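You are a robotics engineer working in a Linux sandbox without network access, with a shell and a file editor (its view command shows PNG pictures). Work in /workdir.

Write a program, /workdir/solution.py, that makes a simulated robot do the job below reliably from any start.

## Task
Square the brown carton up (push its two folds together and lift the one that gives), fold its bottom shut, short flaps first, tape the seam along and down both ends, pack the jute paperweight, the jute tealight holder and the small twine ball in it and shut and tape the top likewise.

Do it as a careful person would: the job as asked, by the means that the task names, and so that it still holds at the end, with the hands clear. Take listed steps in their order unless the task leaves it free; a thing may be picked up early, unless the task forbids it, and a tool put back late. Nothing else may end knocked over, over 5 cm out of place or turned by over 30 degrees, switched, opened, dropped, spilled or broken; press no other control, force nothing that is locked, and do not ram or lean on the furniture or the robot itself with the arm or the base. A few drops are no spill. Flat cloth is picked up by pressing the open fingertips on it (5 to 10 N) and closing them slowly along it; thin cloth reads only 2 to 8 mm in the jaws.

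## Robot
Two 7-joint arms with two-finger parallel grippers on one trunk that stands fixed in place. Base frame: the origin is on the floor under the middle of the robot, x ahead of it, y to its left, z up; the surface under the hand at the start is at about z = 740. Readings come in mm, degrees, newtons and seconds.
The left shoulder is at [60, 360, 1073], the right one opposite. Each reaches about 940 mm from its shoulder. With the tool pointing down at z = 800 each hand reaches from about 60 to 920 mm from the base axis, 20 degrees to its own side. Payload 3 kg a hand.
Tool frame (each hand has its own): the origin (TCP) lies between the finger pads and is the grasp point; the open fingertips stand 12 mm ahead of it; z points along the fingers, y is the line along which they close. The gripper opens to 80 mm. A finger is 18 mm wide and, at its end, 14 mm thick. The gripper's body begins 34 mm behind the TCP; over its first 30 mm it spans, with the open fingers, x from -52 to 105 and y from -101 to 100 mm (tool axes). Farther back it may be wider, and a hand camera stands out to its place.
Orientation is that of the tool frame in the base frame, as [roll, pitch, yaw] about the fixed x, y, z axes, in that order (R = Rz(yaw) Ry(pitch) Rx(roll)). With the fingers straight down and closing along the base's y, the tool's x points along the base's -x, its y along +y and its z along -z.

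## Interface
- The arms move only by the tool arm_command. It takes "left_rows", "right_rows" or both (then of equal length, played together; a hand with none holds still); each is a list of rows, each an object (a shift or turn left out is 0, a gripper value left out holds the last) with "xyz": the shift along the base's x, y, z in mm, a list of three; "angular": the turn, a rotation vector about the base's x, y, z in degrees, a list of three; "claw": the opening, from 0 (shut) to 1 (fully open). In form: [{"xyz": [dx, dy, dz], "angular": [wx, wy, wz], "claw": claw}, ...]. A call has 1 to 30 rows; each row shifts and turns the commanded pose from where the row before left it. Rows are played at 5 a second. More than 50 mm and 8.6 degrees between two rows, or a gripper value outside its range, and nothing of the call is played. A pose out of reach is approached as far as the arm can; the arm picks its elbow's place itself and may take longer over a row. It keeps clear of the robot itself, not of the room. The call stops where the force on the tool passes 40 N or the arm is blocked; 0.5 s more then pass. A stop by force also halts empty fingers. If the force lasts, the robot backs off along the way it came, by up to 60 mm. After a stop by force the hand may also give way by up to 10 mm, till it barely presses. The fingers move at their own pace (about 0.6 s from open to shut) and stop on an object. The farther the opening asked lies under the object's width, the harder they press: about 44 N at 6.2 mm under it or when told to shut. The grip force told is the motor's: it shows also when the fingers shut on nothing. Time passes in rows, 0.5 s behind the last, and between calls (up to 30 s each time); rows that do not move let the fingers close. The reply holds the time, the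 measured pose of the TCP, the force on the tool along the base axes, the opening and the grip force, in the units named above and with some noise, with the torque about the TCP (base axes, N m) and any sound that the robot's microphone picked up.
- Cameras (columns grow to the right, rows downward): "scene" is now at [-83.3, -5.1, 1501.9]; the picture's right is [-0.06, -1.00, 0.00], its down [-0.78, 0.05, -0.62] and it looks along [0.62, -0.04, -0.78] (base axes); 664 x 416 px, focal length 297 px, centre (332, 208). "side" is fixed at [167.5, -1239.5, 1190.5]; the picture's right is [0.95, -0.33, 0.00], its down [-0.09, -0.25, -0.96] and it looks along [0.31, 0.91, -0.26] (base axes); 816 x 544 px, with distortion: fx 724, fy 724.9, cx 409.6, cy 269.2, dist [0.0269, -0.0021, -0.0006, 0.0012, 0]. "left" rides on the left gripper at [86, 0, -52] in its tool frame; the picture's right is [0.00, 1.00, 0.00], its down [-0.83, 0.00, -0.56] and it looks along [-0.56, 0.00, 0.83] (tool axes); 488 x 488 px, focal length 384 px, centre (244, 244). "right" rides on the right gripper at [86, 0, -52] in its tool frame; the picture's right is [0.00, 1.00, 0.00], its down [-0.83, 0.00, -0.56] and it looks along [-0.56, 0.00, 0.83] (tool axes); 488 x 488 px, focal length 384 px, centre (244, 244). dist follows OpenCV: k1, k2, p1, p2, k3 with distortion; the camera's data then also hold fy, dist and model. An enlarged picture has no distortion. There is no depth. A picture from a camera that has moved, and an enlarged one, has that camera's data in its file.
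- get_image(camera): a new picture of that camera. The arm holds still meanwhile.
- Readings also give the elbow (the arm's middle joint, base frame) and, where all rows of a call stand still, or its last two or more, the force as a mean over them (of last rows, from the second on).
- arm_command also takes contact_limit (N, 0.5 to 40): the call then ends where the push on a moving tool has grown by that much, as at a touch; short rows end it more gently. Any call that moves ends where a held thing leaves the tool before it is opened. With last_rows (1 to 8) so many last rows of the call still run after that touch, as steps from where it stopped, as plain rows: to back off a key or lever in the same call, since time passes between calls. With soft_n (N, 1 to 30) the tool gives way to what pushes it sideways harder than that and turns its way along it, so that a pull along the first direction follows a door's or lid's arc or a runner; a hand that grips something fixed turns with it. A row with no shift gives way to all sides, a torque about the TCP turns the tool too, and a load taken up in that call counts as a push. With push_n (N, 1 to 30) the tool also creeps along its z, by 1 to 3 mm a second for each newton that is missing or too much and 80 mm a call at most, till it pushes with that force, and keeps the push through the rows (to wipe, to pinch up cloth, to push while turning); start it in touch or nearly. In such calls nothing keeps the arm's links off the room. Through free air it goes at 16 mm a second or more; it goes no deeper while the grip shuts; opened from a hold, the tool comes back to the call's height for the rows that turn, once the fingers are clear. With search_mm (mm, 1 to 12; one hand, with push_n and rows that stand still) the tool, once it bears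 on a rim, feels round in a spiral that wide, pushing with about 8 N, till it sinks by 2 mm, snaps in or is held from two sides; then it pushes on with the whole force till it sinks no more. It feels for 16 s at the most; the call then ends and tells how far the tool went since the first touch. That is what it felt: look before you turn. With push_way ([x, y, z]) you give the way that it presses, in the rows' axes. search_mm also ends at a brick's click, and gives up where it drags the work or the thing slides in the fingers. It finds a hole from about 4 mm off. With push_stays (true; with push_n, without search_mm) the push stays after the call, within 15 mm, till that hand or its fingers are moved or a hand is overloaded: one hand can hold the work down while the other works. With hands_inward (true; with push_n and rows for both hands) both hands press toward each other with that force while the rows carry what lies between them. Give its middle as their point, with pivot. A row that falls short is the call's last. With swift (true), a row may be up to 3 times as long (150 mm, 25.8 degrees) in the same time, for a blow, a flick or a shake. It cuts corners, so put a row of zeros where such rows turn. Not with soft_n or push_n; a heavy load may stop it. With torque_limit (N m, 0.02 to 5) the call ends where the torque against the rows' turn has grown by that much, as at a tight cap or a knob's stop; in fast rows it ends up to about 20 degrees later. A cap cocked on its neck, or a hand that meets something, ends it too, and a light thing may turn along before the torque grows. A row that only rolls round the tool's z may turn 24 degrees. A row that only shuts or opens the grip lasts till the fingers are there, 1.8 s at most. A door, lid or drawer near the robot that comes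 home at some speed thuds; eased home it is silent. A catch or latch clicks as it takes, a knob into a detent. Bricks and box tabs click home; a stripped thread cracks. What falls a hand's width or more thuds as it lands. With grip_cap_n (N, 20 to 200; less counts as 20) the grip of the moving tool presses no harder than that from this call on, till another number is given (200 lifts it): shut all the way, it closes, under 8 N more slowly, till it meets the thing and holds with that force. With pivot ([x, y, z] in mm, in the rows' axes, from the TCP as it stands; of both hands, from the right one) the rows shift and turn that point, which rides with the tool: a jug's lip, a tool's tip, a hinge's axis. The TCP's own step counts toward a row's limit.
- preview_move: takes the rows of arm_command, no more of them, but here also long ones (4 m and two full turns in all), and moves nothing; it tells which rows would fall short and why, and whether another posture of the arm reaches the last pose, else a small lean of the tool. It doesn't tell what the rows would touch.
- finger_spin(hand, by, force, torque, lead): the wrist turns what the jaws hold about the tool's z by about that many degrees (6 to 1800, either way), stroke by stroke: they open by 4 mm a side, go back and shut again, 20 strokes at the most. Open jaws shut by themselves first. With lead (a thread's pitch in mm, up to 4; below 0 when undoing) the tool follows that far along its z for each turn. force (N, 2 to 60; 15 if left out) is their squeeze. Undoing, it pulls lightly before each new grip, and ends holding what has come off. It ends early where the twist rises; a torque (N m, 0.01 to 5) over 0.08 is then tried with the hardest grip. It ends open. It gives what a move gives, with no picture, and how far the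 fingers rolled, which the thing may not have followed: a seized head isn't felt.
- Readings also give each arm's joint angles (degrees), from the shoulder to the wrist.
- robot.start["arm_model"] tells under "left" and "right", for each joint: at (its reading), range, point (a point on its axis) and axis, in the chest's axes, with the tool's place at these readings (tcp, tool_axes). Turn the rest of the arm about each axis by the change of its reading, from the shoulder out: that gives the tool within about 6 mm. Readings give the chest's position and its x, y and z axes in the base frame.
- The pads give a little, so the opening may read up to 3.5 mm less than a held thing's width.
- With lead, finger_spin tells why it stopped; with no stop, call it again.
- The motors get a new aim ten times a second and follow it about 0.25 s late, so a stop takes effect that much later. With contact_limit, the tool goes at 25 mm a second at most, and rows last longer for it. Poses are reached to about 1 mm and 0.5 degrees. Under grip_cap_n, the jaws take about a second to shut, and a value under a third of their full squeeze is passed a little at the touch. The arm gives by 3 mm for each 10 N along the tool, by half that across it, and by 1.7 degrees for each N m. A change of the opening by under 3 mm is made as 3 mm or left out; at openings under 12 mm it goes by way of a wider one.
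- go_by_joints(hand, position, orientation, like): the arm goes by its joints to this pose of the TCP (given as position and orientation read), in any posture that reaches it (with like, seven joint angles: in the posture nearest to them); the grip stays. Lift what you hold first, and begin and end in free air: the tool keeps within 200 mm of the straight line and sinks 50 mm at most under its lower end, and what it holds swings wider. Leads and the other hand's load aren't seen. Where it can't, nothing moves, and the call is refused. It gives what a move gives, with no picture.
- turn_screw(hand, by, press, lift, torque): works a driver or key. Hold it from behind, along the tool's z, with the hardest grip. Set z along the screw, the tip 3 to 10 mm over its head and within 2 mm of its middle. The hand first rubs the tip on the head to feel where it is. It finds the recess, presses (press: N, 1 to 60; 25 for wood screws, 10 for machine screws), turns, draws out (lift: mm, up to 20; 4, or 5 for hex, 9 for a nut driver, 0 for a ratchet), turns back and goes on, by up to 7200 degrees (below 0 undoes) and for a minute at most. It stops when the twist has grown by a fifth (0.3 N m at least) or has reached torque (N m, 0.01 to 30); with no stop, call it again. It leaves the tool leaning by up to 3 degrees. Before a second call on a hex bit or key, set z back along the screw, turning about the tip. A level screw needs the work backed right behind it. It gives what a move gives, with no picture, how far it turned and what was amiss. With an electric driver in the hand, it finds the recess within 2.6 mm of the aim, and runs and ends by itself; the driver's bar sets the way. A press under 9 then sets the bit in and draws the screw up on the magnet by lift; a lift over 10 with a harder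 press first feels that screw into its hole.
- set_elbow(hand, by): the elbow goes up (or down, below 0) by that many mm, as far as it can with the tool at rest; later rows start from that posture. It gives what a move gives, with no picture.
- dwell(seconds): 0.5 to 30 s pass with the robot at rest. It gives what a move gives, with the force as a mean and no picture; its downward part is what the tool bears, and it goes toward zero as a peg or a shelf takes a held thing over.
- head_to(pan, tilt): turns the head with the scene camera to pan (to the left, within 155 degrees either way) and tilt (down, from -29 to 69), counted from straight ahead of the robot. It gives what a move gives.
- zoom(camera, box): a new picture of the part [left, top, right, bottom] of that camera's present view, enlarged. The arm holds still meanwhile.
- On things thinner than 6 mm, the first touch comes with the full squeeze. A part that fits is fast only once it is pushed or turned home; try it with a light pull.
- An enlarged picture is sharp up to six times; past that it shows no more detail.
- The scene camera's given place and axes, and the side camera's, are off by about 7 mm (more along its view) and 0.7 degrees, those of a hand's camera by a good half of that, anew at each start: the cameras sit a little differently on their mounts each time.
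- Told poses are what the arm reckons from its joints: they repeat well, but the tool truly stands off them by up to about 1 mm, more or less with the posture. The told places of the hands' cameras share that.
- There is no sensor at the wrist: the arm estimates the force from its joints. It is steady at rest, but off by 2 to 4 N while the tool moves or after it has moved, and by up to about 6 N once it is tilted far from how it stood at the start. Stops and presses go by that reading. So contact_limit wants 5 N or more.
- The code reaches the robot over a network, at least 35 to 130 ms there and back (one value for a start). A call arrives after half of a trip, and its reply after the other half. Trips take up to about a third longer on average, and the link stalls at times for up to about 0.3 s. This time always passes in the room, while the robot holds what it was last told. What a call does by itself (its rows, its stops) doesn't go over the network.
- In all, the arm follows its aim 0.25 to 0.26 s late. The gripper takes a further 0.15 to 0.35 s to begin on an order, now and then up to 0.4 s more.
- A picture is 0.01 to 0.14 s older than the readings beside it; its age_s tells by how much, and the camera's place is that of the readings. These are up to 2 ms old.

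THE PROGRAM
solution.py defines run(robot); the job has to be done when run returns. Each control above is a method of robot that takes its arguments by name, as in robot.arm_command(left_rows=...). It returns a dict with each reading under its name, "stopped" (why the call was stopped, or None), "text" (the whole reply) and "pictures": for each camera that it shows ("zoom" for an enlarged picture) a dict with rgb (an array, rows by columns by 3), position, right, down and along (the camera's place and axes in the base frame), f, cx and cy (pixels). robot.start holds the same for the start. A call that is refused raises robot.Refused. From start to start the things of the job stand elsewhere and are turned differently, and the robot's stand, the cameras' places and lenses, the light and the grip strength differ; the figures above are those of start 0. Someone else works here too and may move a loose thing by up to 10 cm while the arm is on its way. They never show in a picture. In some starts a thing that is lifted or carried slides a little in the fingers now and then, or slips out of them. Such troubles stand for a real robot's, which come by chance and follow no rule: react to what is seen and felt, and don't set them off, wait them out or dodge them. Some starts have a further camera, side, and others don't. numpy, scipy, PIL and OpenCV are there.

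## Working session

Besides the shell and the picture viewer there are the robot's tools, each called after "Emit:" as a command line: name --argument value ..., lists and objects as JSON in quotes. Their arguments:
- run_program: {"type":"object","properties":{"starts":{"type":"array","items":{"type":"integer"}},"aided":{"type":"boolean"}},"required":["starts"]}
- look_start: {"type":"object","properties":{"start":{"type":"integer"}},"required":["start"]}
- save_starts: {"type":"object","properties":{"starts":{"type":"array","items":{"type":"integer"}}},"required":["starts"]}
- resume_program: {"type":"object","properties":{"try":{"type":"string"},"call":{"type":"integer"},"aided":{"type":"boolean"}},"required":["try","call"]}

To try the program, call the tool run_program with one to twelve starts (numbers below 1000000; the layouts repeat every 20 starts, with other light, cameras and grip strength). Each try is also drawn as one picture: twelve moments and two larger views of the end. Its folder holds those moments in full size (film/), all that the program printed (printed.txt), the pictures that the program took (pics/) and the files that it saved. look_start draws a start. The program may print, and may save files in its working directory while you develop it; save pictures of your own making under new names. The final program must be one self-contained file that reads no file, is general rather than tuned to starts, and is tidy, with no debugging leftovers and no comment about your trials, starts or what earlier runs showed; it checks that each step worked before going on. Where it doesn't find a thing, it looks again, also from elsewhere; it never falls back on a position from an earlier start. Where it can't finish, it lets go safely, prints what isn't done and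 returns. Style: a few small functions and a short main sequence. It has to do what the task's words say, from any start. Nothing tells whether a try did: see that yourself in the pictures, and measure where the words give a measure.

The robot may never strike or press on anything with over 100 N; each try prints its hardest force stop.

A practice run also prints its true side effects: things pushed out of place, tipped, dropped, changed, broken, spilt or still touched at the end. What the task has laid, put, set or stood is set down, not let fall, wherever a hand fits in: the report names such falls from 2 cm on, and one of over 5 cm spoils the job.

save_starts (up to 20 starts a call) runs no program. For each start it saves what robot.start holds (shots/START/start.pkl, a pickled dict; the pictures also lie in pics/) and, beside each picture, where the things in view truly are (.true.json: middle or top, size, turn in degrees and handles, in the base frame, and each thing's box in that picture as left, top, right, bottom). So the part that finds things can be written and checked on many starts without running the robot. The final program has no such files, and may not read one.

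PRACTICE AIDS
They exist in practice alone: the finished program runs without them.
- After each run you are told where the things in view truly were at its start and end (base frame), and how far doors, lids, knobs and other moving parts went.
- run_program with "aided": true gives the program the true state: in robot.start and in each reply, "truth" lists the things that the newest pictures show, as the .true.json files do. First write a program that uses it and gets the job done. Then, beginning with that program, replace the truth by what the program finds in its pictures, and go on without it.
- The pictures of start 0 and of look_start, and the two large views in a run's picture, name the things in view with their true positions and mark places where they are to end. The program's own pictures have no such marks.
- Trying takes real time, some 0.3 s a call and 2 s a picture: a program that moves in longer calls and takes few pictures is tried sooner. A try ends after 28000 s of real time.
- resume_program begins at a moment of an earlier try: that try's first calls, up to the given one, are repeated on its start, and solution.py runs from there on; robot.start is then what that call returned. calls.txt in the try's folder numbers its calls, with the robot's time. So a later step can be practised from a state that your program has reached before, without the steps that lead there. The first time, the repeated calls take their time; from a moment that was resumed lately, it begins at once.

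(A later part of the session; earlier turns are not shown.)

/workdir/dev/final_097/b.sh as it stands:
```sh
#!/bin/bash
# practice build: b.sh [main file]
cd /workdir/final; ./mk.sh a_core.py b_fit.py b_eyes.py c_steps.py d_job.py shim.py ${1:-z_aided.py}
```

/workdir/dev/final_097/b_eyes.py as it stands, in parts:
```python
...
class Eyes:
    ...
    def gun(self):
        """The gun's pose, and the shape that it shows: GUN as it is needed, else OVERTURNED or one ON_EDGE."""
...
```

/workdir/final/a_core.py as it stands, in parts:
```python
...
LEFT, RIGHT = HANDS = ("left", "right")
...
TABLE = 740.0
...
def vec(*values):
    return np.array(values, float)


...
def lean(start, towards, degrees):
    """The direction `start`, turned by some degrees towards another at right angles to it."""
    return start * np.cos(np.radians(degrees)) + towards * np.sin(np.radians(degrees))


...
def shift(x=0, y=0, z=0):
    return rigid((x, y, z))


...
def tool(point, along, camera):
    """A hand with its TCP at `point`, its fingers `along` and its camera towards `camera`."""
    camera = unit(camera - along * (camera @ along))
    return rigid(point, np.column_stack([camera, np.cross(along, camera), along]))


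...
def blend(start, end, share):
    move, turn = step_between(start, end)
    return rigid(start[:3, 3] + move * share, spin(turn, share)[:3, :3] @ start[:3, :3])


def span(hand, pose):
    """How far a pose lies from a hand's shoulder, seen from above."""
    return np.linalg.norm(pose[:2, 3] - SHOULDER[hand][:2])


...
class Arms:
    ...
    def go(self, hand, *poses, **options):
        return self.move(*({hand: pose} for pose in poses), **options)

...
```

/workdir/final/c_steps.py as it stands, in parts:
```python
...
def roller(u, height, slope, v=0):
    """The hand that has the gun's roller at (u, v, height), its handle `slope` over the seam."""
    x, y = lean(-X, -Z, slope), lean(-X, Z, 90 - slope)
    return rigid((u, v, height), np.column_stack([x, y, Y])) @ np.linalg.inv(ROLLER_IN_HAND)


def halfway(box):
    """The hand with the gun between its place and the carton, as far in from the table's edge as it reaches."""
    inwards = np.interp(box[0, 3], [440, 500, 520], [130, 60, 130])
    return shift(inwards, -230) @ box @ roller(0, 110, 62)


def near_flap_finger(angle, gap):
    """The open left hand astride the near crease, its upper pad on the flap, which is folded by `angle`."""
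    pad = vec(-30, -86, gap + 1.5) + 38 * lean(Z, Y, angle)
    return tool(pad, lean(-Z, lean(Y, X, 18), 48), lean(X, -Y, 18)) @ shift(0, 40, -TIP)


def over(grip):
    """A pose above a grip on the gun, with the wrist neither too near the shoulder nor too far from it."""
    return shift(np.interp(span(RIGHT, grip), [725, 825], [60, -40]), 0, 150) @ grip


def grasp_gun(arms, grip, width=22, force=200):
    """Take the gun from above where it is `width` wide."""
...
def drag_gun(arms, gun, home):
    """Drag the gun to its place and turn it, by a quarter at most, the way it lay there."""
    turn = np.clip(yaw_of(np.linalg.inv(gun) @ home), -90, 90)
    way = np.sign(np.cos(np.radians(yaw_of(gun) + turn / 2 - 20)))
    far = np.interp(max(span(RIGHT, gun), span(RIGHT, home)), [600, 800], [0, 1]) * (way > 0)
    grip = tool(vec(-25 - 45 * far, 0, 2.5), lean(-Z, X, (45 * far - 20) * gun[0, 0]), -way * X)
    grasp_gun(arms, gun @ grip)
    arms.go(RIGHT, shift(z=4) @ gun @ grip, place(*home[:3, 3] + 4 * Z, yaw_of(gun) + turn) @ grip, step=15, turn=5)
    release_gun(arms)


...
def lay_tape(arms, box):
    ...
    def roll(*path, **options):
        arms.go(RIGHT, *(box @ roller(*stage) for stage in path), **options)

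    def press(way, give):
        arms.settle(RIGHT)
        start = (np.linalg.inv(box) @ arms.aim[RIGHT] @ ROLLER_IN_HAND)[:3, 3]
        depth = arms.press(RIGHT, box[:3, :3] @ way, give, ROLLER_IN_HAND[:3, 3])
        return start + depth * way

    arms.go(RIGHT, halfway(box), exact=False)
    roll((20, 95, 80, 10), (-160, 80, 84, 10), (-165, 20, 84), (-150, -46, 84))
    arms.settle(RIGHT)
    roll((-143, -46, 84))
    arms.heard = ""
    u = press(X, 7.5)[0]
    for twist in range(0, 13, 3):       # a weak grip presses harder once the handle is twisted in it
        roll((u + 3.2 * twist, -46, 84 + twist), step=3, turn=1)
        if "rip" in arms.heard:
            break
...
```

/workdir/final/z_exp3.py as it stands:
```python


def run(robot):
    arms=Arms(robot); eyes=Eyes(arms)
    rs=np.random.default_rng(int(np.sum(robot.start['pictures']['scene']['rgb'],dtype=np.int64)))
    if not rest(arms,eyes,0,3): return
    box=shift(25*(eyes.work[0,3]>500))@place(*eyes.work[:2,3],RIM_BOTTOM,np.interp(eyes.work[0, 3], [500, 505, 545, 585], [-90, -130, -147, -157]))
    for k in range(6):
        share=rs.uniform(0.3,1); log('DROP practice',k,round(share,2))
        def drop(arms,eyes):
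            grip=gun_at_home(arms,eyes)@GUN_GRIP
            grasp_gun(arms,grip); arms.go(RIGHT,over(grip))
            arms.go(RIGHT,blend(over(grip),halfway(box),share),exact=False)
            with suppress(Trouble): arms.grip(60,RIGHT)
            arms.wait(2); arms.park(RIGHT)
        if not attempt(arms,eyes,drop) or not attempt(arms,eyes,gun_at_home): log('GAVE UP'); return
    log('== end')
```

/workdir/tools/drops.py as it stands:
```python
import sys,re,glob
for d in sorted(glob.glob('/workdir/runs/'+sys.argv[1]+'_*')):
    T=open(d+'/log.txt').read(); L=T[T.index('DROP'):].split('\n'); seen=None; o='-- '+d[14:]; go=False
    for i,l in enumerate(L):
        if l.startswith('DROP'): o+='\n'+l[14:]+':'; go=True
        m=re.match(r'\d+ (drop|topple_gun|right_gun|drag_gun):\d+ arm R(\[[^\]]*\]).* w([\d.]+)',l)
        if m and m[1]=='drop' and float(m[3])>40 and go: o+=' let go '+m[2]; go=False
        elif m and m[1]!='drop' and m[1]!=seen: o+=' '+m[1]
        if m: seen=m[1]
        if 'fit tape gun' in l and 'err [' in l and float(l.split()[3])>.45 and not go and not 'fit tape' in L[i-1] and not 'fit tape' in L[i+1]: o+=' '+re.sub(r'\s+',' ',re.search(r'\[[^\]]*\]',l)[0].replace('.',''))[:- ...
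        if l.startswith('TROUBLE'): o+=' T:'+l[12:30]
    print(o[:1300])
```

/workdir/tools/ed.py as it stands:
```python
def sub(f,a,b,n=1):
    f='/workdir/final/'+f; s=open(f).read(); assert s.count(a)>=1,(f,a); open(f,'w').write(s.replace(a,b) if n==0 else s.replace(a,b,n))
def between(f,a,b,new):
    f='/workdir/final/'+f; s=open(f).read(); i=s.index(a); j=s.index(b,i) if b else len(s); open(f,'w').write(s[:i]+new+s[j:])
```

Emit:
run_program --starts '[165,188,190,169]' --aided true

```text
start 165: the program ran to its end; ended at 542 s after 313 calls; force stops 1, the hardest at 40 N; side effects: none; picture: runs/102_start165/film.png
truly, at the start (base frame, mm): brown carton middle [637.0, -209.0, 742.0], turned -89.0 degrees; jute paperweight middle [703.0, 113.0, 765.0], turned -158.0 degrees; brown carton inside top [592.0, -210.0, 828.0], turned -89.0 degrees; jute tealight holder middle [666.0, 206.0, 769.0], turned -158.0 degrees; small twine ball middle [741.0, 21.0, 770.0], turned -158.0 degrees; brown carton back bottom flap middle [546.0, -381.0, 752.0], turned to 0.0 degrees (shut 90.0, open 0.0); brown carton back wall middle [640.0, -379.0, 752.0], turned to 178.0 degrees (shut 90.0, open 0.0); brown carton front bottom flap middle [543.0, -211.0, 742.0], turned to 0.0 degrees (shut 90.0, open 0.0); brown carton left bottom flap middle [546.0, -176.0, 749.0], turned to 0.0 degrees (shut 90.0, open 0.0); brown carton left wall middle [636.0, -174.0, 749.0], turned to 2.0 degrees (shut 90.0, open 0.0); brown carton back top flap middle [733.0, -377.0, 752.0], turned to 0.0 degrees (shut 90.0, open 0.0); project board middle [703.0, 113.0, 744.0], turned -158.0 degrees; brown carton front top flap middle [730.0, -208.0, 742.0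], turned to 0.0 degrees (shut 90.0, open 0.0); brown carton left top flap middle [726.0, -173.0, 749.0], turned to 0.0 degrees (shut 90.0, open 0.0)
truly, at the end (base frame, mm): brown carton middle [501.0, -143.0, 872.0], turned -91.0 degrees; jute paperweight middle [703.0, 113.0, 765.0], turned -158.0 degrees; brown carton inside top [587.0, -144.0, 919.0], turned -91.0 degrees; jute tealight holder middle [666.0, 206.0, 769.0], turned -158.0 degrees; small twine ball middle [741.0, 21.0, 770.0], turned -158.0 degrees; brown carton right bottom flap middle [580.0, -288.0, 964.0], turned to -0.0 degrees (shut 90.0, open 0.0); brown carton right wall middle [583.0, -288.0, 874.0], turned to 74.8 degrees (shut 90.0, open 0.0)
truly, parts that move: brown carton back bottom flap turns from 90 (shut) to 0 (open) degrees: 0 at the start, 0 to 0 on the way, 0 at the end; brown carton back wall turns from 90 (shut) to 0 (open) degrees: 178 at the start, 54.8 to 178 on the way, 105.2 at the end; brown carton front bottom flap turns from 90 (shut) to 0 (open) degrees: 0 at the start, 0 to 0 on the way, 0 at the end; brown carton left bottom flap turns from 90 (shut) to 0 (open) degrees: 0 at the start, -3.7 to 0.6 on the way, 0 at the end; brown carton left wall turns from 90 (shut) to 0 (open) degrees: 2 at the start, 2 to 125.2 on the way, 74.8 at the end; brown carton back top flap turns from 90 (shut) to 0 (open) degrees: 0 at the start, 0 to 1 on the way, 1 at the end; brown carton front top flap turns from 90 (shut) to 0 (open) degrees: 0 at the start, 0 to 0.9 on the way, 0.9 at the end; brown carton left top flap turns from 90 (shut) to 0 (open) degrees: 0 at the start, 0 to 0 on the way, 0 at the end
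Trouble: the right hand fell short.
Trouble: the right hand fell short.
Trouble: the right hand fell short.
Trouble: the right hand fell short.
Trouble: the tape gun was not found.

start 188: the program ran to its end; ended at 940 s after 504 calls; force stops 0; side effects: none; picture: runs/102_start188/film.png
truly, at the start (base frame, mm): brown carton middle [660.0, -217.0, 742.0], turned -61.0 degrees; jute paperweight middle [751.0, 112.0, 765.0], turned 35.0 degrees; brown carton inside top [621.0, -238.0, 828.0], turned -61.0 degrees; jute tealight holder middle [809.0, 31.0, 769.0], turned 35.0 degrees; small twine ball middle [693.0, 194.0, 770.0], turned 35.0 degrees; brown carton left bottom flap middle [564.0, -229.0, 749.0], turned to 0.0 degrees (shut 90.0, open 0.0); brown carton front bottom flap middle [578.0, -262.0, 742.0], turned to 0.0 degrees (shut 90.0, open 0.0); brown carton left wall middle [643.0, -186.0, 749.0], turned to 2.0 degrees (shut 90.0, open 0.0); brown carton back bottom flap middle [660.0, -411.0, 752.0], turned to 0.0 degrees (shut 90.0, open 0.0); brown carton right bottom flap middle [680.0, -440.0, 745.0], turned to -0.0 degrees (shut 90.0, open 0.0); brown carton left top flap middle [722.0, -143.0, 749.0], turned to 0.0 degrees (shut 90.0, open 0.0); brown carton back wall middle [742.0, -366.0, 752.0], turned to 178.0 degrees (shut 90.0, open 0.0); brown carton front top flap middle [743.0, -171.0, 742.0], turned to 0.0 degrees (shut 90.0, open 0.0); brown carton right wall middle [759.0, -397.0, 745.0], turned to 2.0 degrees (shut 90.0, open 0.0); project board middle [751.0, 112.0, 744.0], turned 35.0 degrees; brown carton back top flap middle [824.0, -320.0, 752.0], turned to 0.0 degrees (shut 90.0, open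 0.0)
truly, at the end (base frame, mm): brown carton middle [449.0, -364.0, 2.0], turned -168.0 degrees; jute paperweight middle [751.0, 112.0, 765.0], turned 35.0 degrees; jute tealight holder middle [809.0, 31.0, 769.0], turned 35.0 degrees; small twine ball middle [693.0, 194.0, 770.0], turned 35.0 degrees
truly, parts that move: brown carton left bottom flap turns from 90 (shut) to 0 (open) degrees: 0 at the start, -3.8 to 0.6 on the way, -1.1 at the end; brown carton front bottom flap turns from 90 (shut) to 0 (open) degrees: 0 at the start, 0 to 1.3 on the way, 1.3 at the end; brown carton left wall turns from 90 (shut) to 0 (open) degrees: 2 at the start, 2 to 132.1 on the way, 83.8 at the end; brown carton back bottom flap turns from 90 (shut) to 0 (open) degrees: 0 at the start, 0 to 20.9 on the way, 20.7 at the end; brown carton right bottom flap turns from 90 (shut) to 0 (open) degrees: -0 at the start, -1.4 to 1.5 on the way, -1.4 at the end; brown carton left top flap turns from 90 (shut) to 0 (open) degrees: 0 at the start, 0 to 1.1 on the way, 0.9 at the end; brown carton back wall turns from 90 (shut) to 0 (open) degrees: 178 at the start, 47.9 to 178 on the way, 100.3 at the end; brown carton front top flap turns from 90 (shut) to 0 (open) degrees: 0 at the start, 0 to 0.6 on the way, 0.6 at the end
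Trouble: the right hand fell short.
Trouble: the right hand fell short.
Trouble: the right hand fell short.
Trouble: the right hand fell short.
Trouble: the right hand fell short.

start 190: the program ran to its end; ended at 718 s after 407 calls; force stops 0; side effects: none; picture: runs/102_start190/film.png
truly, at the start (base frame, mm): brown carton middle [678.0, -224.0, 742.0], turned -71.0 degrees; jute paperweight middle [644.0, 161.0, 765.0], turned -171.0 degrees; brown carton inside top [636.0, -238.0, 828.0], turned -71.0 degrees; jute tealight holder middle [628.0, 260.0, 769.0], turned -171.0 degrees; small twine ball middle [660.0, 63.0, 770.0], turned -171.0 degrees; brown carton back bottom flap middle [643.0, -415.0, 752.0], turned to 0.0 degrees (shut 90.0, open 0.0); brown carton right bottom flap middle [658.0, -447.0, 745.0], turned to -0.0 degrees (shut 90.0, open 0.0); project board middle [644.0, 161.0, 744.0], turned -171.0 degrees; brown carton back wall middle [732.0, -385.0, 752.0], turned to 178.0 degrees (shut 90.0, open 0.0); brown carton front bottom flap middle [589.0, -254.0, 742.0], turned to 0.0 degrees (shut 90.0, open 0.0); brown carton left bottom flap middle [582.0, -219.0, 749.0], turned to 0.0 degrees (shut 90.0, open 0.0); red tape gun middle [702.0, -570.0, 769.0], turned -10.0 degrees; brown carton left wall middle [667.0, -191.0, 749.0], turned to 2.0 degrees (shut 90.0, open 0.0); brown carton back top flap middle [821.0, -355.0, 752.0], turned to 0.0 degrees (shut 90.0, open 0.0); brown carton right top flap middle [828.0, -390.0, 745.0], turned to -0.0 degrees (shut 90.0, open 0.0); brown carton front top flap middle [767.0, -194.0, 742.0], turned to 0.0 degrees (shut 90.0, open 0.0)
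truly, at the end (base frame, mm): brown carton middle [356.0, -407.0, 2.0], turned -51.0 degrees; jute paperweight middle [644.0, 161.0, 765.0], turned -171.0 degrees; brown carton inside top [322.0, -435.0, 88.0], turned -51.0 degrees; jute tealight holder middle [628.0, 260.0, 769.0], turned -171.0 degrees; small twine ball middle [660.0, 63.0, 770.0], turned -171.0 degrees
truly, parts that move: brown carton back bottom flap turns from 90 (shut) to 0 (open) degrees: 0 at the start, 0 to 12.8 on the way, 3.1 at the end; brown carton right bottom flap turns from 90 (shut) to 0 (open) degrees: -0 at the start, -0.2 to -0 on the way, -0.2 at the end; brown carton back wall turns from 90 (shut) to 0 (open) degrees: 178 at the start, 47 to 178 on the way, 96.3 at the end; brown carton front bottom flap turns from 90 (shut) to 0 (open) degrees: 0 at the start, 0 to 0 on the way, 0 at the end; brown carton left bottom flap turns from 90 (shut) to 0 (open) degrees: 0 at the start, -3.5 to 1.1 on the way, 0.2 at the end; brown carton left wall turns from 90 (shut) to 0 (open) degrees: 2 at the start, 2 to 133 on the way, 83.7 at the end; brown carton back top flap turns from 90 (shut) to 0 (open) degrees: 0 at the start, -1 to 0.7 on the way, -1 at the end; brown carton right top flap turns from 90 (shut) to 0 (open) degrees: -0 at the start, -0 to -0 on the way, 0 at the end
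Trouble: the right hand fell short.
Trouble: the right hand fell short.
Trouble: the right hand fell short.
Trouble: the right hand fell short.
Trouble: the right hand fell short.

start 169: the program ran to its end; ended at 710 s after 401 calls; force stops 2, the hardest at 56 N; side effects: none; picture: runs/102_start169/film.png
truly, at the start (base frame, mm): brown carton middle [547.0, -174.0, 742.0], turned -72.0 degrees; jute paperweight middle [628.0, 199.0, 765.0], turned -84.0 degrees; brown carton inside top [504.0, -188.0, 828.0], turned -72.0 degrees; jute tealight holder middle [528.0, 188.0, 769.0], turned -84.0 degrees; small twine ball middle [727.0, 209.0, 770.0], turned -84.0 degrees; project board middle [628.0, 199.0, 744.0], turned -84.0 degrees; brown carton back bottom flap middle [511.0, -365.0, 752.0], turned to 0.0 degrees (shut 90.0, open 0.0); brown carton back wall middle [600.0, -335.0, 752.0], turned to 178.0 degrees (shut 90.0, open 0.0); brown carton front bottom flap middle [458.0, -203.0, 742.0], turned to 0.0 degrees (shut 90.0, open 0.0); brown carton left bottom flap middle [450.0, -169.0, 749.0], turned to 0.0 degrees (shut 90.0, open 0.0); brown carton left wall middle [536.0, -141.0, 749.0], turned to 2.0 degrees (shut 90.0, open 0.0); brown carton right bottom flap middle [525.0, -397.0, 745.0], turned to -0.0 degrees (shut 90.0, open 0.0); brown carton right wall middle [611.0, -369.0, 745.0], turned to 2.0 degrees (shut 90.0, open 0.0); brown carton back top flap middle [689.0, -306.0, 752.0], turned to 0.0 degrees (shut 90.0, open 0.0); brown carton front top flap middle [636.0, -145.0, 742.0], turned to 0.0 degrees (shut 90.0, open 0.0); brown carton left top flap middle [621.0, -113.0, 749.0], turned to 0.0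 degrees (shut 90.0, open 0.0)
truly, at the end (base frame, mm): brown carton middle [462.0, -239.0, 896.0], turned -58.0 degrees; jute paperweight middle [628.0, 199.0, 765.0], turned -84.0 degrees; brown carton inside top [558.0, -243.0, 914.0], turned -58.0 degrees; jute tealight holder middle [528.0, 188.0, 769.0], turned -84.0 degrees; small twine ball middle [727.0, 209.0, 770.0], turned -84.0 degrees; brown carton front bottom flap middle [497.0, -321.0, 925.0], turned to 0.1 degrees (shut 90.0, open 0.0); brown carton left bottom flap middle [554.0, -251.0, 1040.0], turned to -1.0 degrees (shut 90.0, open 0.0)
truly, parts that move: brown carton back bottom flap turns from 90 (shut) to 0 (open) degrees: 0 at the start, -1.5 to 0.2 on the way, -1.5 at the end; brown carton back wall turns from 90 (shut) to 0 (open) degrees: 178 at the start, 50.9 to 178 on the way, 93 at the end; brown carton front bottom flap turns from 90 (shut) to 0 (open) degrees: 0 at the start, 0 to 0.1 on the way, 0.1 at the end; brown carton left bottom flap turns from 90 (shut) to 0 (open) degrees: 0 at the start, -3.7 to 1.3 on the way, -1 at the end; brown carton left wall turns from 90 (shut) to 0 (open) degrees: 2 at the start, 2 to 129.1 on the way, 87 at the end; brown carton right bottom flap turns from 90 (shut) to 0 (open) degrees: -0 at the start, -0 to 86.1 on the way, 65.7 at the end; brown carton right wall turns from 90 (shut) to 0 (open) degrees: 2 at the start, 2 to 129.1 on the way, 87 at the end; brown carton back top flap turns from 90 (shut) to 0 (open) degrees: 0 at the start, 0 to 1.3 on the way, 0.8 at the end
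Trouble: the arm was stopped (stopped in row 7 (right hand): the force on the tool passed its limit at 47 N (the readings are from after the stop); the commanded pose is now the measured one).
Trouble: the arm was stopped (stopped in row 14 (right hand): the force on the tool passed its limit at 56 N (the readings are from after the stop); the commanded pose is now the measured one).
Trouble: the tape gun was not found.
Trouble: the tape gun was not found.
Trouble: the tape gun was not found.
```

```bash
cd /workdir; python3 tools/drops.py 102
```

```text
-- 102_start165
0 0.92: let go [694 -435 1191] [ 902 -299 766 106] T:right hand fell sh [ 943 -391 766 -74] T:right hand fell sh [ 954 -387 766 -75] T:right hand fell sh [ 935 -282 766 102] T:right hand fell sh T:tape gun was not f
-- 102_start169
0 0.32: let go [649 -518 1016] [ 630 -584 766 23] drag_gun [ 592 -536 766 6]
1 0.91: let go [648 -503 1114] [ 531 -320 766 19] T:arm was stopped (s [ 536 -311 766 7] T:arm was stopped (s T:tape gun was not f T:tape gun was not f T:tape gun was not f
-- 102_start188
0 0.43: let go [722 -529 1047] [ 556 -378 766 32] drag_gun [ 571 -620 766 20] right_gun [ 631 -618 766 -9] drag_gun [ 685 -627 767 19]
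1 0.68: let go [708 -476 1121] [ 812 -280 766 -87] drag_gun [ 563 -621 766 4] right_gun [ 631 -616 767 -12] drag_gun [ 686 -626 767 20]
2 0.86: let go [699 -435 1172] [ 795 -196 772 -144] T:right hand fell sh [ 795 -196 772 -144] T:right hand fell sh [ 795 -196 772 -144] T:right hand fell sh [ 795 -196 773 -145] T:right hand fell sh [ 795 -196 773 -144] T:right hand fell sh
-- 102_start190
0 0.77: let go [667 -453 1145] [ 785 -256 766 -99] drag_gun [ 585 -581 766 -9] right_gun [ 626 -604 768 -40] drag_gun [ 657 -584 768 -10]
1 0.95: let go [656 -423 1197] [ 784 -274 771 -132] T:right hand fell sh [ 784 -274 771 -132] T:right hand fell sh [ 784 -274 771 -132] T:right hand fell sh [ 784 -274 771 -132] T:right hand fell sh [ 784 -274 771 -132] T:right hand fell sh
```

```bash
cd /workdir; cat > /tmp/e.py <<'E'
exec(open('/workdir/tools/ed.py').read())
between('c_steps.py','def halfway(box)','def near_flap_finger(','''def gun_route(box):
    """Two stages of the gun's way to the carton, well in from the table's edge: low down and turned, then up."""
    inwards = np.interp(box[0, 3], [440, 500, 520], [130, 60, 110])
    raised = shift(inwards, -230) @ box @ roller(0, 110, 62)
    return shift(0, -110, TABLE + 255 - raised[2, 3]) @ raised, raised


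''')
sub('c_steps.py','''    arms.go(RIGHT, halfway(box), exact=False)
    roll(''','''    arms.go(RIGHT, *gun_route(box), exact=False)
    roll(''')
sub('c_steps.py','arms.go(RIGHT, halfway(box), exact=False)','arms.go(RIGHT, *gun_route(box)[::-1], exact=False)')
between('c_steps.py','    far = np.interp(max(span','    grasp_gun(arms, gun @ grip)','''    far = np.interp(max(span(RIGHT, gun), span(RIGHT, home)), [600, 800], [0, 1])
    slant = (45 if way > 0 else 20) * far - 20
    grip = tool(vec(-25 - 45 * far * (way > 0), 0, 2.5), lean(-Z, X, slant * gun[0, 0]), -way * X)
''')
sub('z_exp3.py','share=rs.uniform(0.3,1)','share=0.4+0.22*k+rs.uniform(0,0.2)')
sub('z_exp3.py','arms.go(RIGHT,blend(over(grip),halfway(box),share),exact=False)','low,up=gun_route(box); arms.go(RIGHT,*([blend(over(grip),low,share)] if share<1 else [low,blend(low,up,share-1)]),exact=False)')
E
python3 /tmp/e.py; final/b.sh z_exp3.py; sed -n '/^def put_gun_back/,/^def flank/p' final/c_steps.py
```

```text
def put_gun_back(arms, box, grip):
    """Carry the gun over the carton's right end and lay it down at its place."""
    arms.settle(RIGHT)
    if arms.holds(RIGHT):
        arms.rise(max(0, box[2, 3] + 280 - arms.aim[RIGHT][2, 3]), RIGHT, exact=False)
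        arms.go(RIGHT, *gun_route(box)[::-1], exact=False)
        arms.go(RIGHT, over(grip), shift(z=25) @ grip)
        arms.go(RIGHT, grip, contact_limit=12)
        arms.grip(44, RIGHT)
        arms.go(RIGHT, over(grip))
    arms.park(RIGHT)


def flank_finger(side, reach):
```

Emit:
run_program --starts '[165,188,190,164,175]' --aided true

```text
start 165: the program ran to its end; ended at 1035 s after 553 calls; force stops 1, the hardest at 42 N; side effects: none; picture: runs/103_start165/film.png
truly, at the start (base frame, mm): brown carton middle [637.0, -209.0, 742.0], turned -89.0 degrees; jute paperweight middle [703.0, 113.0, 765.0], turned -158.0 degrees; brown carton inside top [592.0, -210.0, 828.0], turned -89.0 degrees; jute tealight holder middle [666.0, 206.0, 769.0], turned -158.0 degrees; small twine ball middle [741.0, 21.0, 770.0], turned -158.0 degrees; brown carton back bottom flap middle [546.0, -381.0, 752.0], turned to 0.0 degrees (shut 90.0, open 0.0); brown carton back wall middle [640.0, -379.0, 752.0], turned to 178.0 degrees (shut 90.0, open 0.0); brown carton front bottom flap middle [543.0, -211.0, 742.0], turned to 0.0 degrees (shut 90.0, open 0.0); brown carton left bottom flap middle [546.0, -176.0, 749.0], turned to 0.0 degrees (shut 90.0, open 0.0); brown carton left wall middle [636.0, -174.0, 749.0], turned to 2.0 degrees (shut 90.0, open 0.0); brown carton back top flap middle [733.0, -377.0, 752.0], turned to 0.0 degrees (shut 90.0, open 0.0); project board middle [703.0, 113.0, 744.0], turned -158.0 degrees; brown carton front top flap middle [730.0, -208.0, 742.0], turned to 0.0 degrees (shut 90.0, open 0.0); brown carton left top flap middle [726.0, -173.0, 749.0], turned to 0.0 degrees (shut 90.0, open 0.0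)
truly, at the end (base frame, mm): brown carton middle [325.0, -322.0, 136.0], turned -142.0 degrees; jute paperweight middle [703.0, 113.0, 765.0], turned -158.0 degrees; jute tealight holder middle [666.0, 206.0, 769.0], turned -158.0 degrees; small twine ball middle [741.0, 21.0, 770.0], turned -158.0 degrees
truly, parts that move: brown carton back bottom flap turns from 90 (shut) to 0 (open) degrees: 0 at the start, -1.5 to 0 on the way, -1.5 at the end; brown carton back wall turns from 90 (shut) to 0 (open) degrees: 178 at the start, 47.7 to 178 on the way, 94.3 at the end; brown carton front bottom flap turns from 90 (shut) to 0 (open) degrees: 0 at the start, 0 to 0.1 on the way, 0.1 at the end; brown carton left bottom flap turns from 90 (shut) to 0 (open) degrees: 0 at the start, -3.5 to 1.1 on the way, 0 at the end; brown carton left wall turns from 90 (shut) to 0 (open) degrees: 2 at the start, 2 to 132.3 on the way, 85.7 at the end; brown carton back top flap turns from 90 (shut) to 0 (open) degrees: 0 at the start, 0 to 1.3 on the way, 0.8 at the end; brown carton front top flap turns from 90 (shut) to 0 (open) degrees: 0 at the start, -0.3 to 1 on the way, -0.3 at the end; brown carton left top flap turns from 90 (shut) to 0 (open) degrees: 0 at the start, 0 to 0 on the way, 0 at the end
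Trouble: the arm was stopped (stopped in row 8 (right hand): the force on the tool passed its limit at 42 N (the readings are from after the stop); the commanded pose is now the measured one).
Trouble: the arm was stopped (stopped in row 4 (right hand): the held thing left the tool; the commanded pose is now the measured one).
Trouble: the tape gun was not found.
Trouble: the tape gun was not found.
Trouble: the tape gun was not found.
Trouble: the tape gun was not found.
Trouble: the tape gun was not found.

start 188: the program ran to its end; ended at 638 s after 365 calls; force stops 5, the hardest at 61 N; side effects: none; picture: runs/103_start188/film.png
truly, at the start (base frame, mm): brown carton middle [660.0, -217.0, 742.0], turned -61.0 degrees; jute paperweight middle [751.0, 112.0, 765.0], turned 35.0 degrees; brown carton inside top [621.0, -238.0, 828.0], turned -61.0 degrees; jute tealight holder middle [809.0, 31.0, 769.0], turned 35.0 degrees; small twine ball middle [693.0, 194.0, 770.0], turned 35.0 degrees; brown carton left bottom flap middle [564.0, -229.0, 749.0], turned to 0.0 degrees (shut 90.0, open 0.0); brown carton front bottom flap middle [578.0, -262.0, 742.0], turned to 0.0 degrees (shut 90.0, open 0.0); brown carton left wall middle [643.0, -186.0, 749.0], turned to 2.0 degrees (shut 90.0, open 0.0); brown carton back bottom flap middle [660.0, -411.0, 752.0], turned to 0.0 degrees (shut 90.0, open 0.0); brown carton right bottom flap middle [680.0, -440.0, 745.0], turned to -0.0 degrees (shut 90.0, open 0.0); brown carton left top flap middle [722.0, -143.0, 749.0], turned to 0.0 degrees (shut 90.0, open 0.0); brown carton back wall middle [742.0, -366.0, 752.0], turned to 178.0 degrees (shut 90.0, open 0.0); brown carton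 front top flap middle [743.0, -171.0, 742.0], turned to 0.0 degrees (shut 90.0, open 0.0); brown carton right wall middle [759.0, -397.0, 745.0], turned to 2.0 degrees (shut 90.0, open 0.0); project board middle [751.0, 112.0, 744.0], turned 35.0 degrees; brown carton back top flap middle [824.0, -320.0, 752.0], turned to 0.0 degrees (shut 90.0, open 0.0)
truly, at the end (base frame, mm): brown carton middle [531.0, -63.0, 876.0], turned -92.0 degrees; jute paperweight middle [751.0, 112.0, 765.0], turned 35.0 degrees; brown carton inside top [617.0, -65.0, 921.0], turned -92.0 degrees; jute tealight holder middle [809.0, 31.0, 769.0], turned 35.0 degrees; small twine ball middle [693.0, 194.0, 770.0], turned 35.0 degrees
truly, parts that move: brown carton left bottom flap turns from 90 (shut) to 0 (open) degrees: 0 at the start, -3.8 to 0.8 on the way, -0 at the end; brown carton front bottom flap turns from 90 (shut) to 0 (open) degrees: 0 at the start, 0 to 1.7 on the way, 1.2 at the end; brown carton left wall turns from 90 (shut) to 0 (open) degrees: 2 at the start, 2 to 132.6 on the way, 87.7 at the end; brown carton back bottom flap turns from 90 (shut) to 0 (open) degrees: 0 at the start, -2.9 to 0.1 on the way, -1.3 at the end; brown carton right bottom flap turns from 90 (shut) to 0 (open) degrees: -0 at the start, -0.1 to 123 on the way, 71 at the end; brown carton left top flap turns from 90 (shut) to 0 (open) degrees: 0 at the start, 0 to 0 on the way, 0 at the end; brown carton back wall turns from 90 (shut) to 0 (open) degrees: 178 at the start, 47.4 to 178 on the way, 92.3 at the end; brown carton front top flap turns from 90 (shut) to 0 (open) degrees: 0 at the start, -10.3 to 1.4 on the way, 0.9 at the end
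Trouble: the arm was stopped (stopped in row 7 (right hand): the force on the tool passed its limit at 44 N (the readings are from after the stop); the commanded pose is now the measured one).
Trouble: the arm was stopped (stopped in row 11 (right hand): the force on the tool passed its limit at 44 N (the readings are from after the stop); the commanded pose is now the measured one).
Trouble: the arm was stopped (stopped in row 10 (right hand): the force on the tool passed its limit at 61 N (the readings are from after the stop); the commanded pose is now the measured one).
Trouble: the arm was stopped (stopped in row 10 (right hand): the force on the tool passed its limit at 50 N (the readings are from after the stop); the commanded pose is now the measured one).
Trouble: the arm was stopped (stopped in row 13 (right hand): the force on the tool passed its limit at 59 N (the readings are from after the stop); the commanded pose is now the measured one).

start 190: the program ran to its end; ended at 627 s after 372 calls; force stops 1, the hardest at 40 N; side effects: none; picture: runs/103_start190/film.png
truly, at the start (base frame, mm): brown carton middle [678.0, -224.0, 742.0], turned -71.0 degrees; jute paperweight middle [644.0, 161.0, 765.0], turned -171.0 degrees; brown carton inside top [636.0, -238.0, 828.0], turned -71.0 degrees; jute tealight holder middle [628.0, 260.0, 769.0], turned -171.0 degrees; small twine ball middle [660.0, 63.0, 770.0], turned -171.0 degrees; brown carton back bottom flap middle [643.0, -415.0, 752.0], turned to 0.0 degrees (shut 90.0, open 0.0); brown carton right bottom flap middle [658.0, -447.0, 745.0], turned to -0.0 degrees (shut 90.0, open 0.0); project board middle [644.0, 161.0, 744.0], turned -171.0 degrees;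 brown carton back wall middle [732.0, -385.0, 752.0], turned to 178.0 degrees (shut 90.0, open 0.0); brown carton front bottom flap middle [589.0, -254.0, 742.0], turned to 0.0 degrees (shut 90.0, open 0.0); brown carton left bottom flap middle [582.0, -219.0, 749.0], turned to 0.0 degrees (shut 90.0, open 0.0); red tape gun middle [702.0, -570.0, 769.0], turned -10.0 degrees; brown carton left wall middle [667.0, -191.0, 749.0], turned to 2.0 degrees (shut 90.0, open 0.0); brown carton back top flap middle [821.0, -355.0, 752.0], turned to 0.0 degrees (shut 90.0, open 0.0); brown carton right top flap middle [828.0, -390.0, 745.0], turned to -0.0 degrees (shut 90.0, open 0.0); brown carton front top flap middle [767.0, -194.0, 742.0], turned to 0.0 degrees (shut 90.0, open 0.0)
truly, at the end (base frame, mm): brown carton middle [450.0, -97.0, 872.0], turned -100.0 degrees; jute paperweight middle [644.0, 161.0, 765.0], turned -171.0 degrees; brown carton inside top [534.0, -112.0, 919.0], turned -100.0 degrees; jute tealight holder middle [628.0, 260.0, 769.0], turned -171.0 degrees; small twine ball middle [660.0, 63.0, 770.0], turned -171.0 degrees; brown carton right bottom flap middle [506.0, -250.0, 964.0], turned to 0.5 degrees (shut 90.0, open 0.0); brown carton right wall middle [508.0, -250.0, 874.0], turned to 77.1 degrees (shut 90.0, open 0.0)
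truly, parts that move: brown carton back bottom flap turns from 90 (shut) to 0 (open) degrees: 0 at the start, 0 to 6.4 on the way, 0.7 at the end; brown carton right bottom flap turns from 90 (shut) to 0 (open) degrees: -0 at the start, -0.2 to 1.8 on the way, 0.5 at the end; brown carton back wall turns from 90 (shut) to 0 (open) degrees: 178 at the start, 54 to 178 on the way, 102.9 at the end; brown carton front bottom flap turns from 90 (shut) to 0 (open) degrees: 0 at the start, 0 to 0 on the way, 0 at the end; brown carton left bottom flap turns from 90 (shut) to 0 (open) degrees: 0 at the start, -3.9 to 1 on the way, -0 at the end; brown carton left wall turns from 90 (shut) to 0 (open) degrees: 2 at the start, 2 to 126 on the way, 77.1 at the end; brown carton back top flap turns from 90 (shut) to 0 (open) degrees: 0 at the start, -1.8 to 1.2 on the way, -0.8 at the end; brown carton right top flap turns from 90 (shut) to 0 (open) degrees: -0 at the start, -0.3 to -0 on the way, -0.3 at the end
Trouble: the arm was stopped (stopped in row 17 (right hand): the arm was blocked (forearm on something outside); the commanded pose is now the measured one).
Trouble: the arm was stopped (stopped in row 17 (right hand): the arm was blocked (forearm on something outside); the commanded pose is now the measured one).
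Trouble: the arm was stopped (stopped in row 17 (right hand): the arm was blocked (forearm on something outside); the commanded pose is now the measured one).
Trouble: the arm was stopped (stopped in row 16 (right hand): the arm was blocked (forearm on something outside); the commanded pose is now the measured one).
Trouble: the arm was stopped (stopped in row 17 (right hand): the arm was blocked (forearm on something outside); the commanded pose is now the measured one).

start 164: the program ran to its end; ended at 836 s after 453 calls; force stops 0; side effects: tape gun on the floor; picture: runs/103_start164/film.png
truly, at the start (base frame, mm): brown carton middle [570.0, -190.0, 742.0], turned -90.0 degrees; jute paperweight middle [720.0, 152.0, 765.0], turned 34.0 degrees; brown carton inside top [525.0, -190.0, 828.0], turned -90.0 degrees; jute tealight holder middle [776.0, 69.0, 769.0], turned 34.0 degrees; small twine ball middle [664.0, 235.0, 770.0], turned 34.0 degrees; brown carton front bottom flap middle [476.0, -190.0, 742.0], turned to 0.0 degrees (shut 90.0, open 0.0); brown carton left bottom flap middle [480.0, -155.0, 749.0], turned to 0.0 degrees (shut 90.0, open 0.0); brown carton left wall middle [570.0, -155.0, 749.0], turned to 2.0 degrees (shut 90.0, open 0.0); brown carton back bottom flap middle [476.0, -360.0, 752.0], turned to 0.0 degrees (shut 90.0, open 0.0); brown carton back wall middle [570.0, -360.0, 752.0], turned to 178.0 degrees (shut 90.0, open 0.0); brown carton right bottom flap middle [480.0, -395.0, 745.0], turned to -0.0 degrees (shut 90.0, open 0.0); brown carton right wall middle [570.0, -395.0, 745.0], turned to 2.0 degrees (shut 90.0, open 0.0); brown carton front top flap middle [664.0, -190.0, 742.0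], turned to 0.0 degrees (shut 90.0, open 0.0); brown carton left top flap middle [660.0, -155.0, 749.0], turned to 0.0 degrees (shut 90.0, open 0.0); brown carton back top flap middle [664.0, -360.0, 752.0], turned to 0.0 degrees (shut 90.0, open 0.0); brown carton right top flap middle [660.0, -395.0, 745.0], turned to -0.0 degrees (shut 90.0, open 0.0)
truly, at the end (base frame, mm): brown carton middle [376.0, -196.0, 876.0], turned -89.0 degrees; jute paperweight middle [720.0, 152.0, 765.0], turned 34.0 degrees; brown carton inside top [463.0, -194.0, 921.0], turned -89.0 degrees; jute tealight holder middle [776.0, 69.0, 769.0], turned 34.0 degrees; small twine ball middle [664.0, 235.0, 770.0], turned 34.0 degrees; brown carton right bottom flap middle [464.0, -326.0, 966.0], turned to -0.1 degrees (shut 90.0, open 0.0); brown carton right wall middle [465.0, -326.0, 876.0], turned to 82.8 degrees (shut 90.0, open 0.0); brown carton right top flap middle [464.0, -326.0, 787.0], turned to -0.0 degrees (shut 90.0, open 0.0); brown carton front bottom flap middle [376.0, -196.0, 970.0], turned to 0.2 degrees (shut 90.0, open 0.0); brown carton back bottom flap middle [548.0, -214.0, 970.0], turned to 0.4 degrees (shut 90.0, open 0.0)
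truly, parts that move: brown carton front bottom flap turns from 90 (shut) to 0 (open) degrees: 0 at the start, 0 to 0.2 on the way, 0.2 at the end; brown carton left bottom flap turns from 90 (shut) to 0 (open) degrees: 0 at the start, -4.1 to 0.4 on the way, 0.1 at the end; brown carton left wall turns from 90 (shut) to 0 (open) degrees: 2 at the start, 2 to 130.3 on the way, 82.8 at the end; brown carton back bottom flap turns from 90 (shut) to 0 (open) degrees: 0 at the start, 0 to 0.4 on the way, 0.4 at the end; brown carton back wall turns from 90 (shut) to 0 (open) degrees: 178 at the start, 49.7 to 178 on the way, 97.2 at the end; brown carton right bottom flap turns from 90 (shut) to 0 (open) degrees: -0 at the start, -0.1 to -0 on the way, -0.1 at the end; brown carton right wall turns from 90 (shut) to 0 (open) degrees: 2 at the start, 2 to 130.3 on the way, 82.8 at the end; brown carton front top flap turns from 90 (shut) to 0 (open) degrees: 0 at the start, 0 to 1.2 on the way, 1.2 at the end
Trouble: the tape gun was not found.
Trouble: the tape gun was not found.
Trouble: the tape gun was not found.
Trouble: the tape gun was not found.
Trouble: the tape gun was not found.

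start 175: the program ran to its end; ended at 1168 s after 656 calls; force stops 0; side effects: carton is still touched; carton front bottom is still touched; carton front top is still touched; picture: runs/103_start175/film.png
truly, at the start (base frame, mm): jute paperweight middle [489.0, 153.0, 765.0], turned 97.0 degrees; brown carton inside top [375.0, -140.0, 828.0], turned -90.0 degrees; jute tealight holder middle [588.0, 166.0, 769.0], turned 97.0 degrees; small twine ball middle [390.0, 140.0, 770.0], turned 97.0 degrees; brown carton back top flap middle [514.0, -310.0, 752.0], turned to 0.0 degrees (shut 90.0, open 0.0); carton leaflet middle [715.0, -195.0, 873.0], turned -90.0 degrees; brown carton back wall middle [420.0, -310.0, 752.0], turned to 178.0 degrees (shut 90.0, open 0.0); brown carton right wall middle [420.0, -345.0, 745.0], turned to 2.0 degrees (shut 90.0, open 0.0); red tape gun middle [450.0, -530.0, 769.0], turned 0.0 degrees; project board middle [489.0, 153.0, 744.0], turned 97.0 degrees; brown carton front top flap middle [514.0, -140.0, 742.0], turned to 0.0 degrees (shut 90.0, open 0.0); brown carton right bottom flap middle [330.0, -345.0, 745.0], turned to -0.0 degrees (shut 90.0, open 0.0); brown carton back bottom flap middle [326.0, -310.0, 752.0], turned to 0.0 degrees (shut 90.0, open 0.0); brown carton left top flap middle [510.0, -105.0, 749.0], turned to 0.0 degrees (shut 90.0, open 0.0); brown carton left wall middle [420.0, -105.0, 749.0], turned to 2.0 degrees (shut 90.0, open 0.0); brown carton front bottom flap middle [326.0, -140.0, 742.0], turned to 0.0 degrees (shut 90.0, open 0.0)
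truly, at the end (base frame, mm): brown carton middle [85.0, -39.0, 742.0], turned -91.0 degrees; jute paperweight middle [489.0, 153.0, 765.0], turned 97.0 degrees; brown carton inside top [40.0, -39.0, 828.0], turned -91.0 degrees; jute tealight holder middle [588.0, 166.0, 769.0], turned 97.0 degrees; small twine ball middle [390.0, 140.0, 770.0], turned 97.0 degrees; red tape gun middle [450.0, -541.0, 769.0], turned -15.0 degrees; lining kit tray middle [560.0, 708.0, 758.0], turned -90.0 degrees
truly, parts that move: brown carton back top flap turns from 90 (shut) to 0 (open) degrees: 0 at the start, -6.1 to 0.3 on the way, -5.7 at the end; brown carton back wall turns from 90 (shut) to 0 (open) degrees: 178 at the start, 51.6 to 178 on the way, 119.5 at the end; brown carton right wall turns from 90 (shut) to 0 (open) degrees: 2 at the start, 2 to 128.4 on the way, 60.5 at the end; brown carton front top flap turns from 90 (shut) to 0 (open) degrees: 0 at the start, 0 to 4.3 on the way, 0.9 at the end; brown carton right bottom flap turns from 90 (shut) to 0 (open) degrees: -0 at the start, -0 to 9.6 on the way, 1.2 at the end; brown carton back bottom flap turns from 90 (shut) to 0 (open) degrees: 0 at the start, -165.6 to 0.3 on the way, -87.4 at the end; brown carton left top flap turns from 90 (shut) to 0 (open) degrees: 0 at the start, 0 to 0 on the way, 0 at the end; brown carton left wall turns from 90 (shut) to 0 (open) degrees: 2 at the start, 2 to 128.4 on the way, 60.5 at the end
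Trouble: the arm was stopped (stopped in row 5 (right hand): the held thing left the tool; the commanded pose is now the measured one).
Trouble: the arm was stopped (stopped in row 4 (right hand): the held thing left the tool; the commanded pose is now the measured one).
Trouble: the arm was stopped (stopped in row 18 (right hand): the held thing left the tool; the commanded pose is now the measured one).
```

```bash
cd /workdir; python3 tools/drops.py 103
```

```text
-- 103_start164
0 0.55: let go [592 -599 963] [ 424 -667 766 -28] drag_gun [ 560 -597 766 1]
1 0.82: let go [579 -600 981] T:tape gun was not f T:tape gun was not f T:tape gun was not f T:tape gun was not f T:tape gun was not f
-- 103_start165
0 0.52: let go [724 -584 960] [ 631 -339 766 32] T:arm was stopped (s [ 637 -343 766 29] drag_gun [ 568 -636 767 2] right_gun [ 632 -652 766 -30] drag_gun [ 723 -641 767 0]
1 0.63: T:arm was stopped (s let go [710 -577 970] [ 642 -599 766 -31] drag_gun [ 724 -640 767 -0]
2 1.03: let go [669 -529 1002] T:tape gun was not f T:tape gun was not f T:tape gun was not f T:tape gun was not f T:tape gun was not f
-- 103_start175
0 0.52: let go [494 -561 961] [ 376 -606 767 -3] drag_gun [ 407 -545 767 0]
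1 0.71: let go [503 -566 975] [ 407 -399 766 5] drag_gun [ 406 -541 766 2] right_gun [ 466 -554 767 -30] drag_gun [ 408 -546 767 1]
2 0.9: T:arm was stopped (s drag_gun T:arm was stopped (s let go [514 -574 988] [ 382 -460 766 -1] drag_gun [ 402 -531 766 1] right_gun [ 468 -555 767 -30] drag_gun [ 408 -546 766 0]
3 1.24: let go [518 -549 1048] [ 404 -228 774 -115] drag_gun [ 407 -545 766 -25] drag_gun [ 407 -545 766 1]
4 1.42: let go [517 -528 1086] [ 352 -229 766 -82] drag_gun [ 408 -547 766 0]
5 1.56: T:arm was stopped (s drag_gun let go [518 -514 1117] [ 361 -142 766 -106] drag_gun [ 406 -545 766 -15]
-- 103_start188
0 0.44: let go [713 -576 955] [ 639 -605 767 8] drag_gun [ 685 -625 767 19]
1 0.73: let go [691 -544 976] [ 567 -252 766 0] T:arm was stopped (s [ 568 -252 766 -0] T:arm was stopped (s [ 572 -246 766 -5] T:arm was stopped (s [ 570 -246 766 -6] T:arm was stopped (s [ 571 -247 766 -6] T:arm was stopped (s
-- 103_start190
0 0.53: let go [674 -551 962] [ 540 -548 767 -15] drag_gun [ 656 -584 769 -10]
1 0.8: let go [649 -535 981] [ 533 -397 767 -78] drag_gun [ 657 -583 768 -10]
2 0.96: let go [635 -527 992] [ 649 -344 768 -118] T:arm was stopped (s [ 649 -344 770 -118] T:arm was stopped (s [ 649 -344 769 -118] T:arm was stopped (s [ 649 -344 770 -118] T:arm was stopped (s [ 649 -344 769 -118] T:arm was stopped (s
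```

```bash
cd /workdir; ls; ls final; cat final/fin.sh; cat final/b.sh; wc -l final/*.py
```

```text
__pycache__
dev
final
pics
runs
shots
solution.py
start0
tools
view
a_core.py
b.sh
b_eyes.py
b_fit.py
c_steps.py
d_job.py
fin.sh
mk.sh
shim.py
z_aided.py
z_exp.py
z_exp2.py
z_exp3.py
z_main.py
z_res.py
#!/bin/bash
# final build: no shim, no practice log lines
cd /workdir/final; cat a_core.py b_fit.py b_eyes.py c_steps.py d_job.py z_main.py | grep -v -E '(^|[ :])log\("' > ../solution.py; python3 -m py_compile ../solution.py
#!/bin/bash
# practice build: b.sh [main file]
cd /workdir/final; ./mk.sh a_core.py b_fit.py b_eyes.py c_steps.py d_job.py shim.py ${1:-z_aided.py}
  225 final/a_core.py
  185 final/b_eyes.py
  136 final/b_fit.py
  582 final/c_steps.py
   39 final/d_job.py
   78 final/shim.py
    5 final/z_aided.py
   32 final/z_exp.py
   11 final/z_exp2.py
   17 final/z_exp3.py
   10 final/z_main.py
    5 final/z_res.py
 1325 total
```

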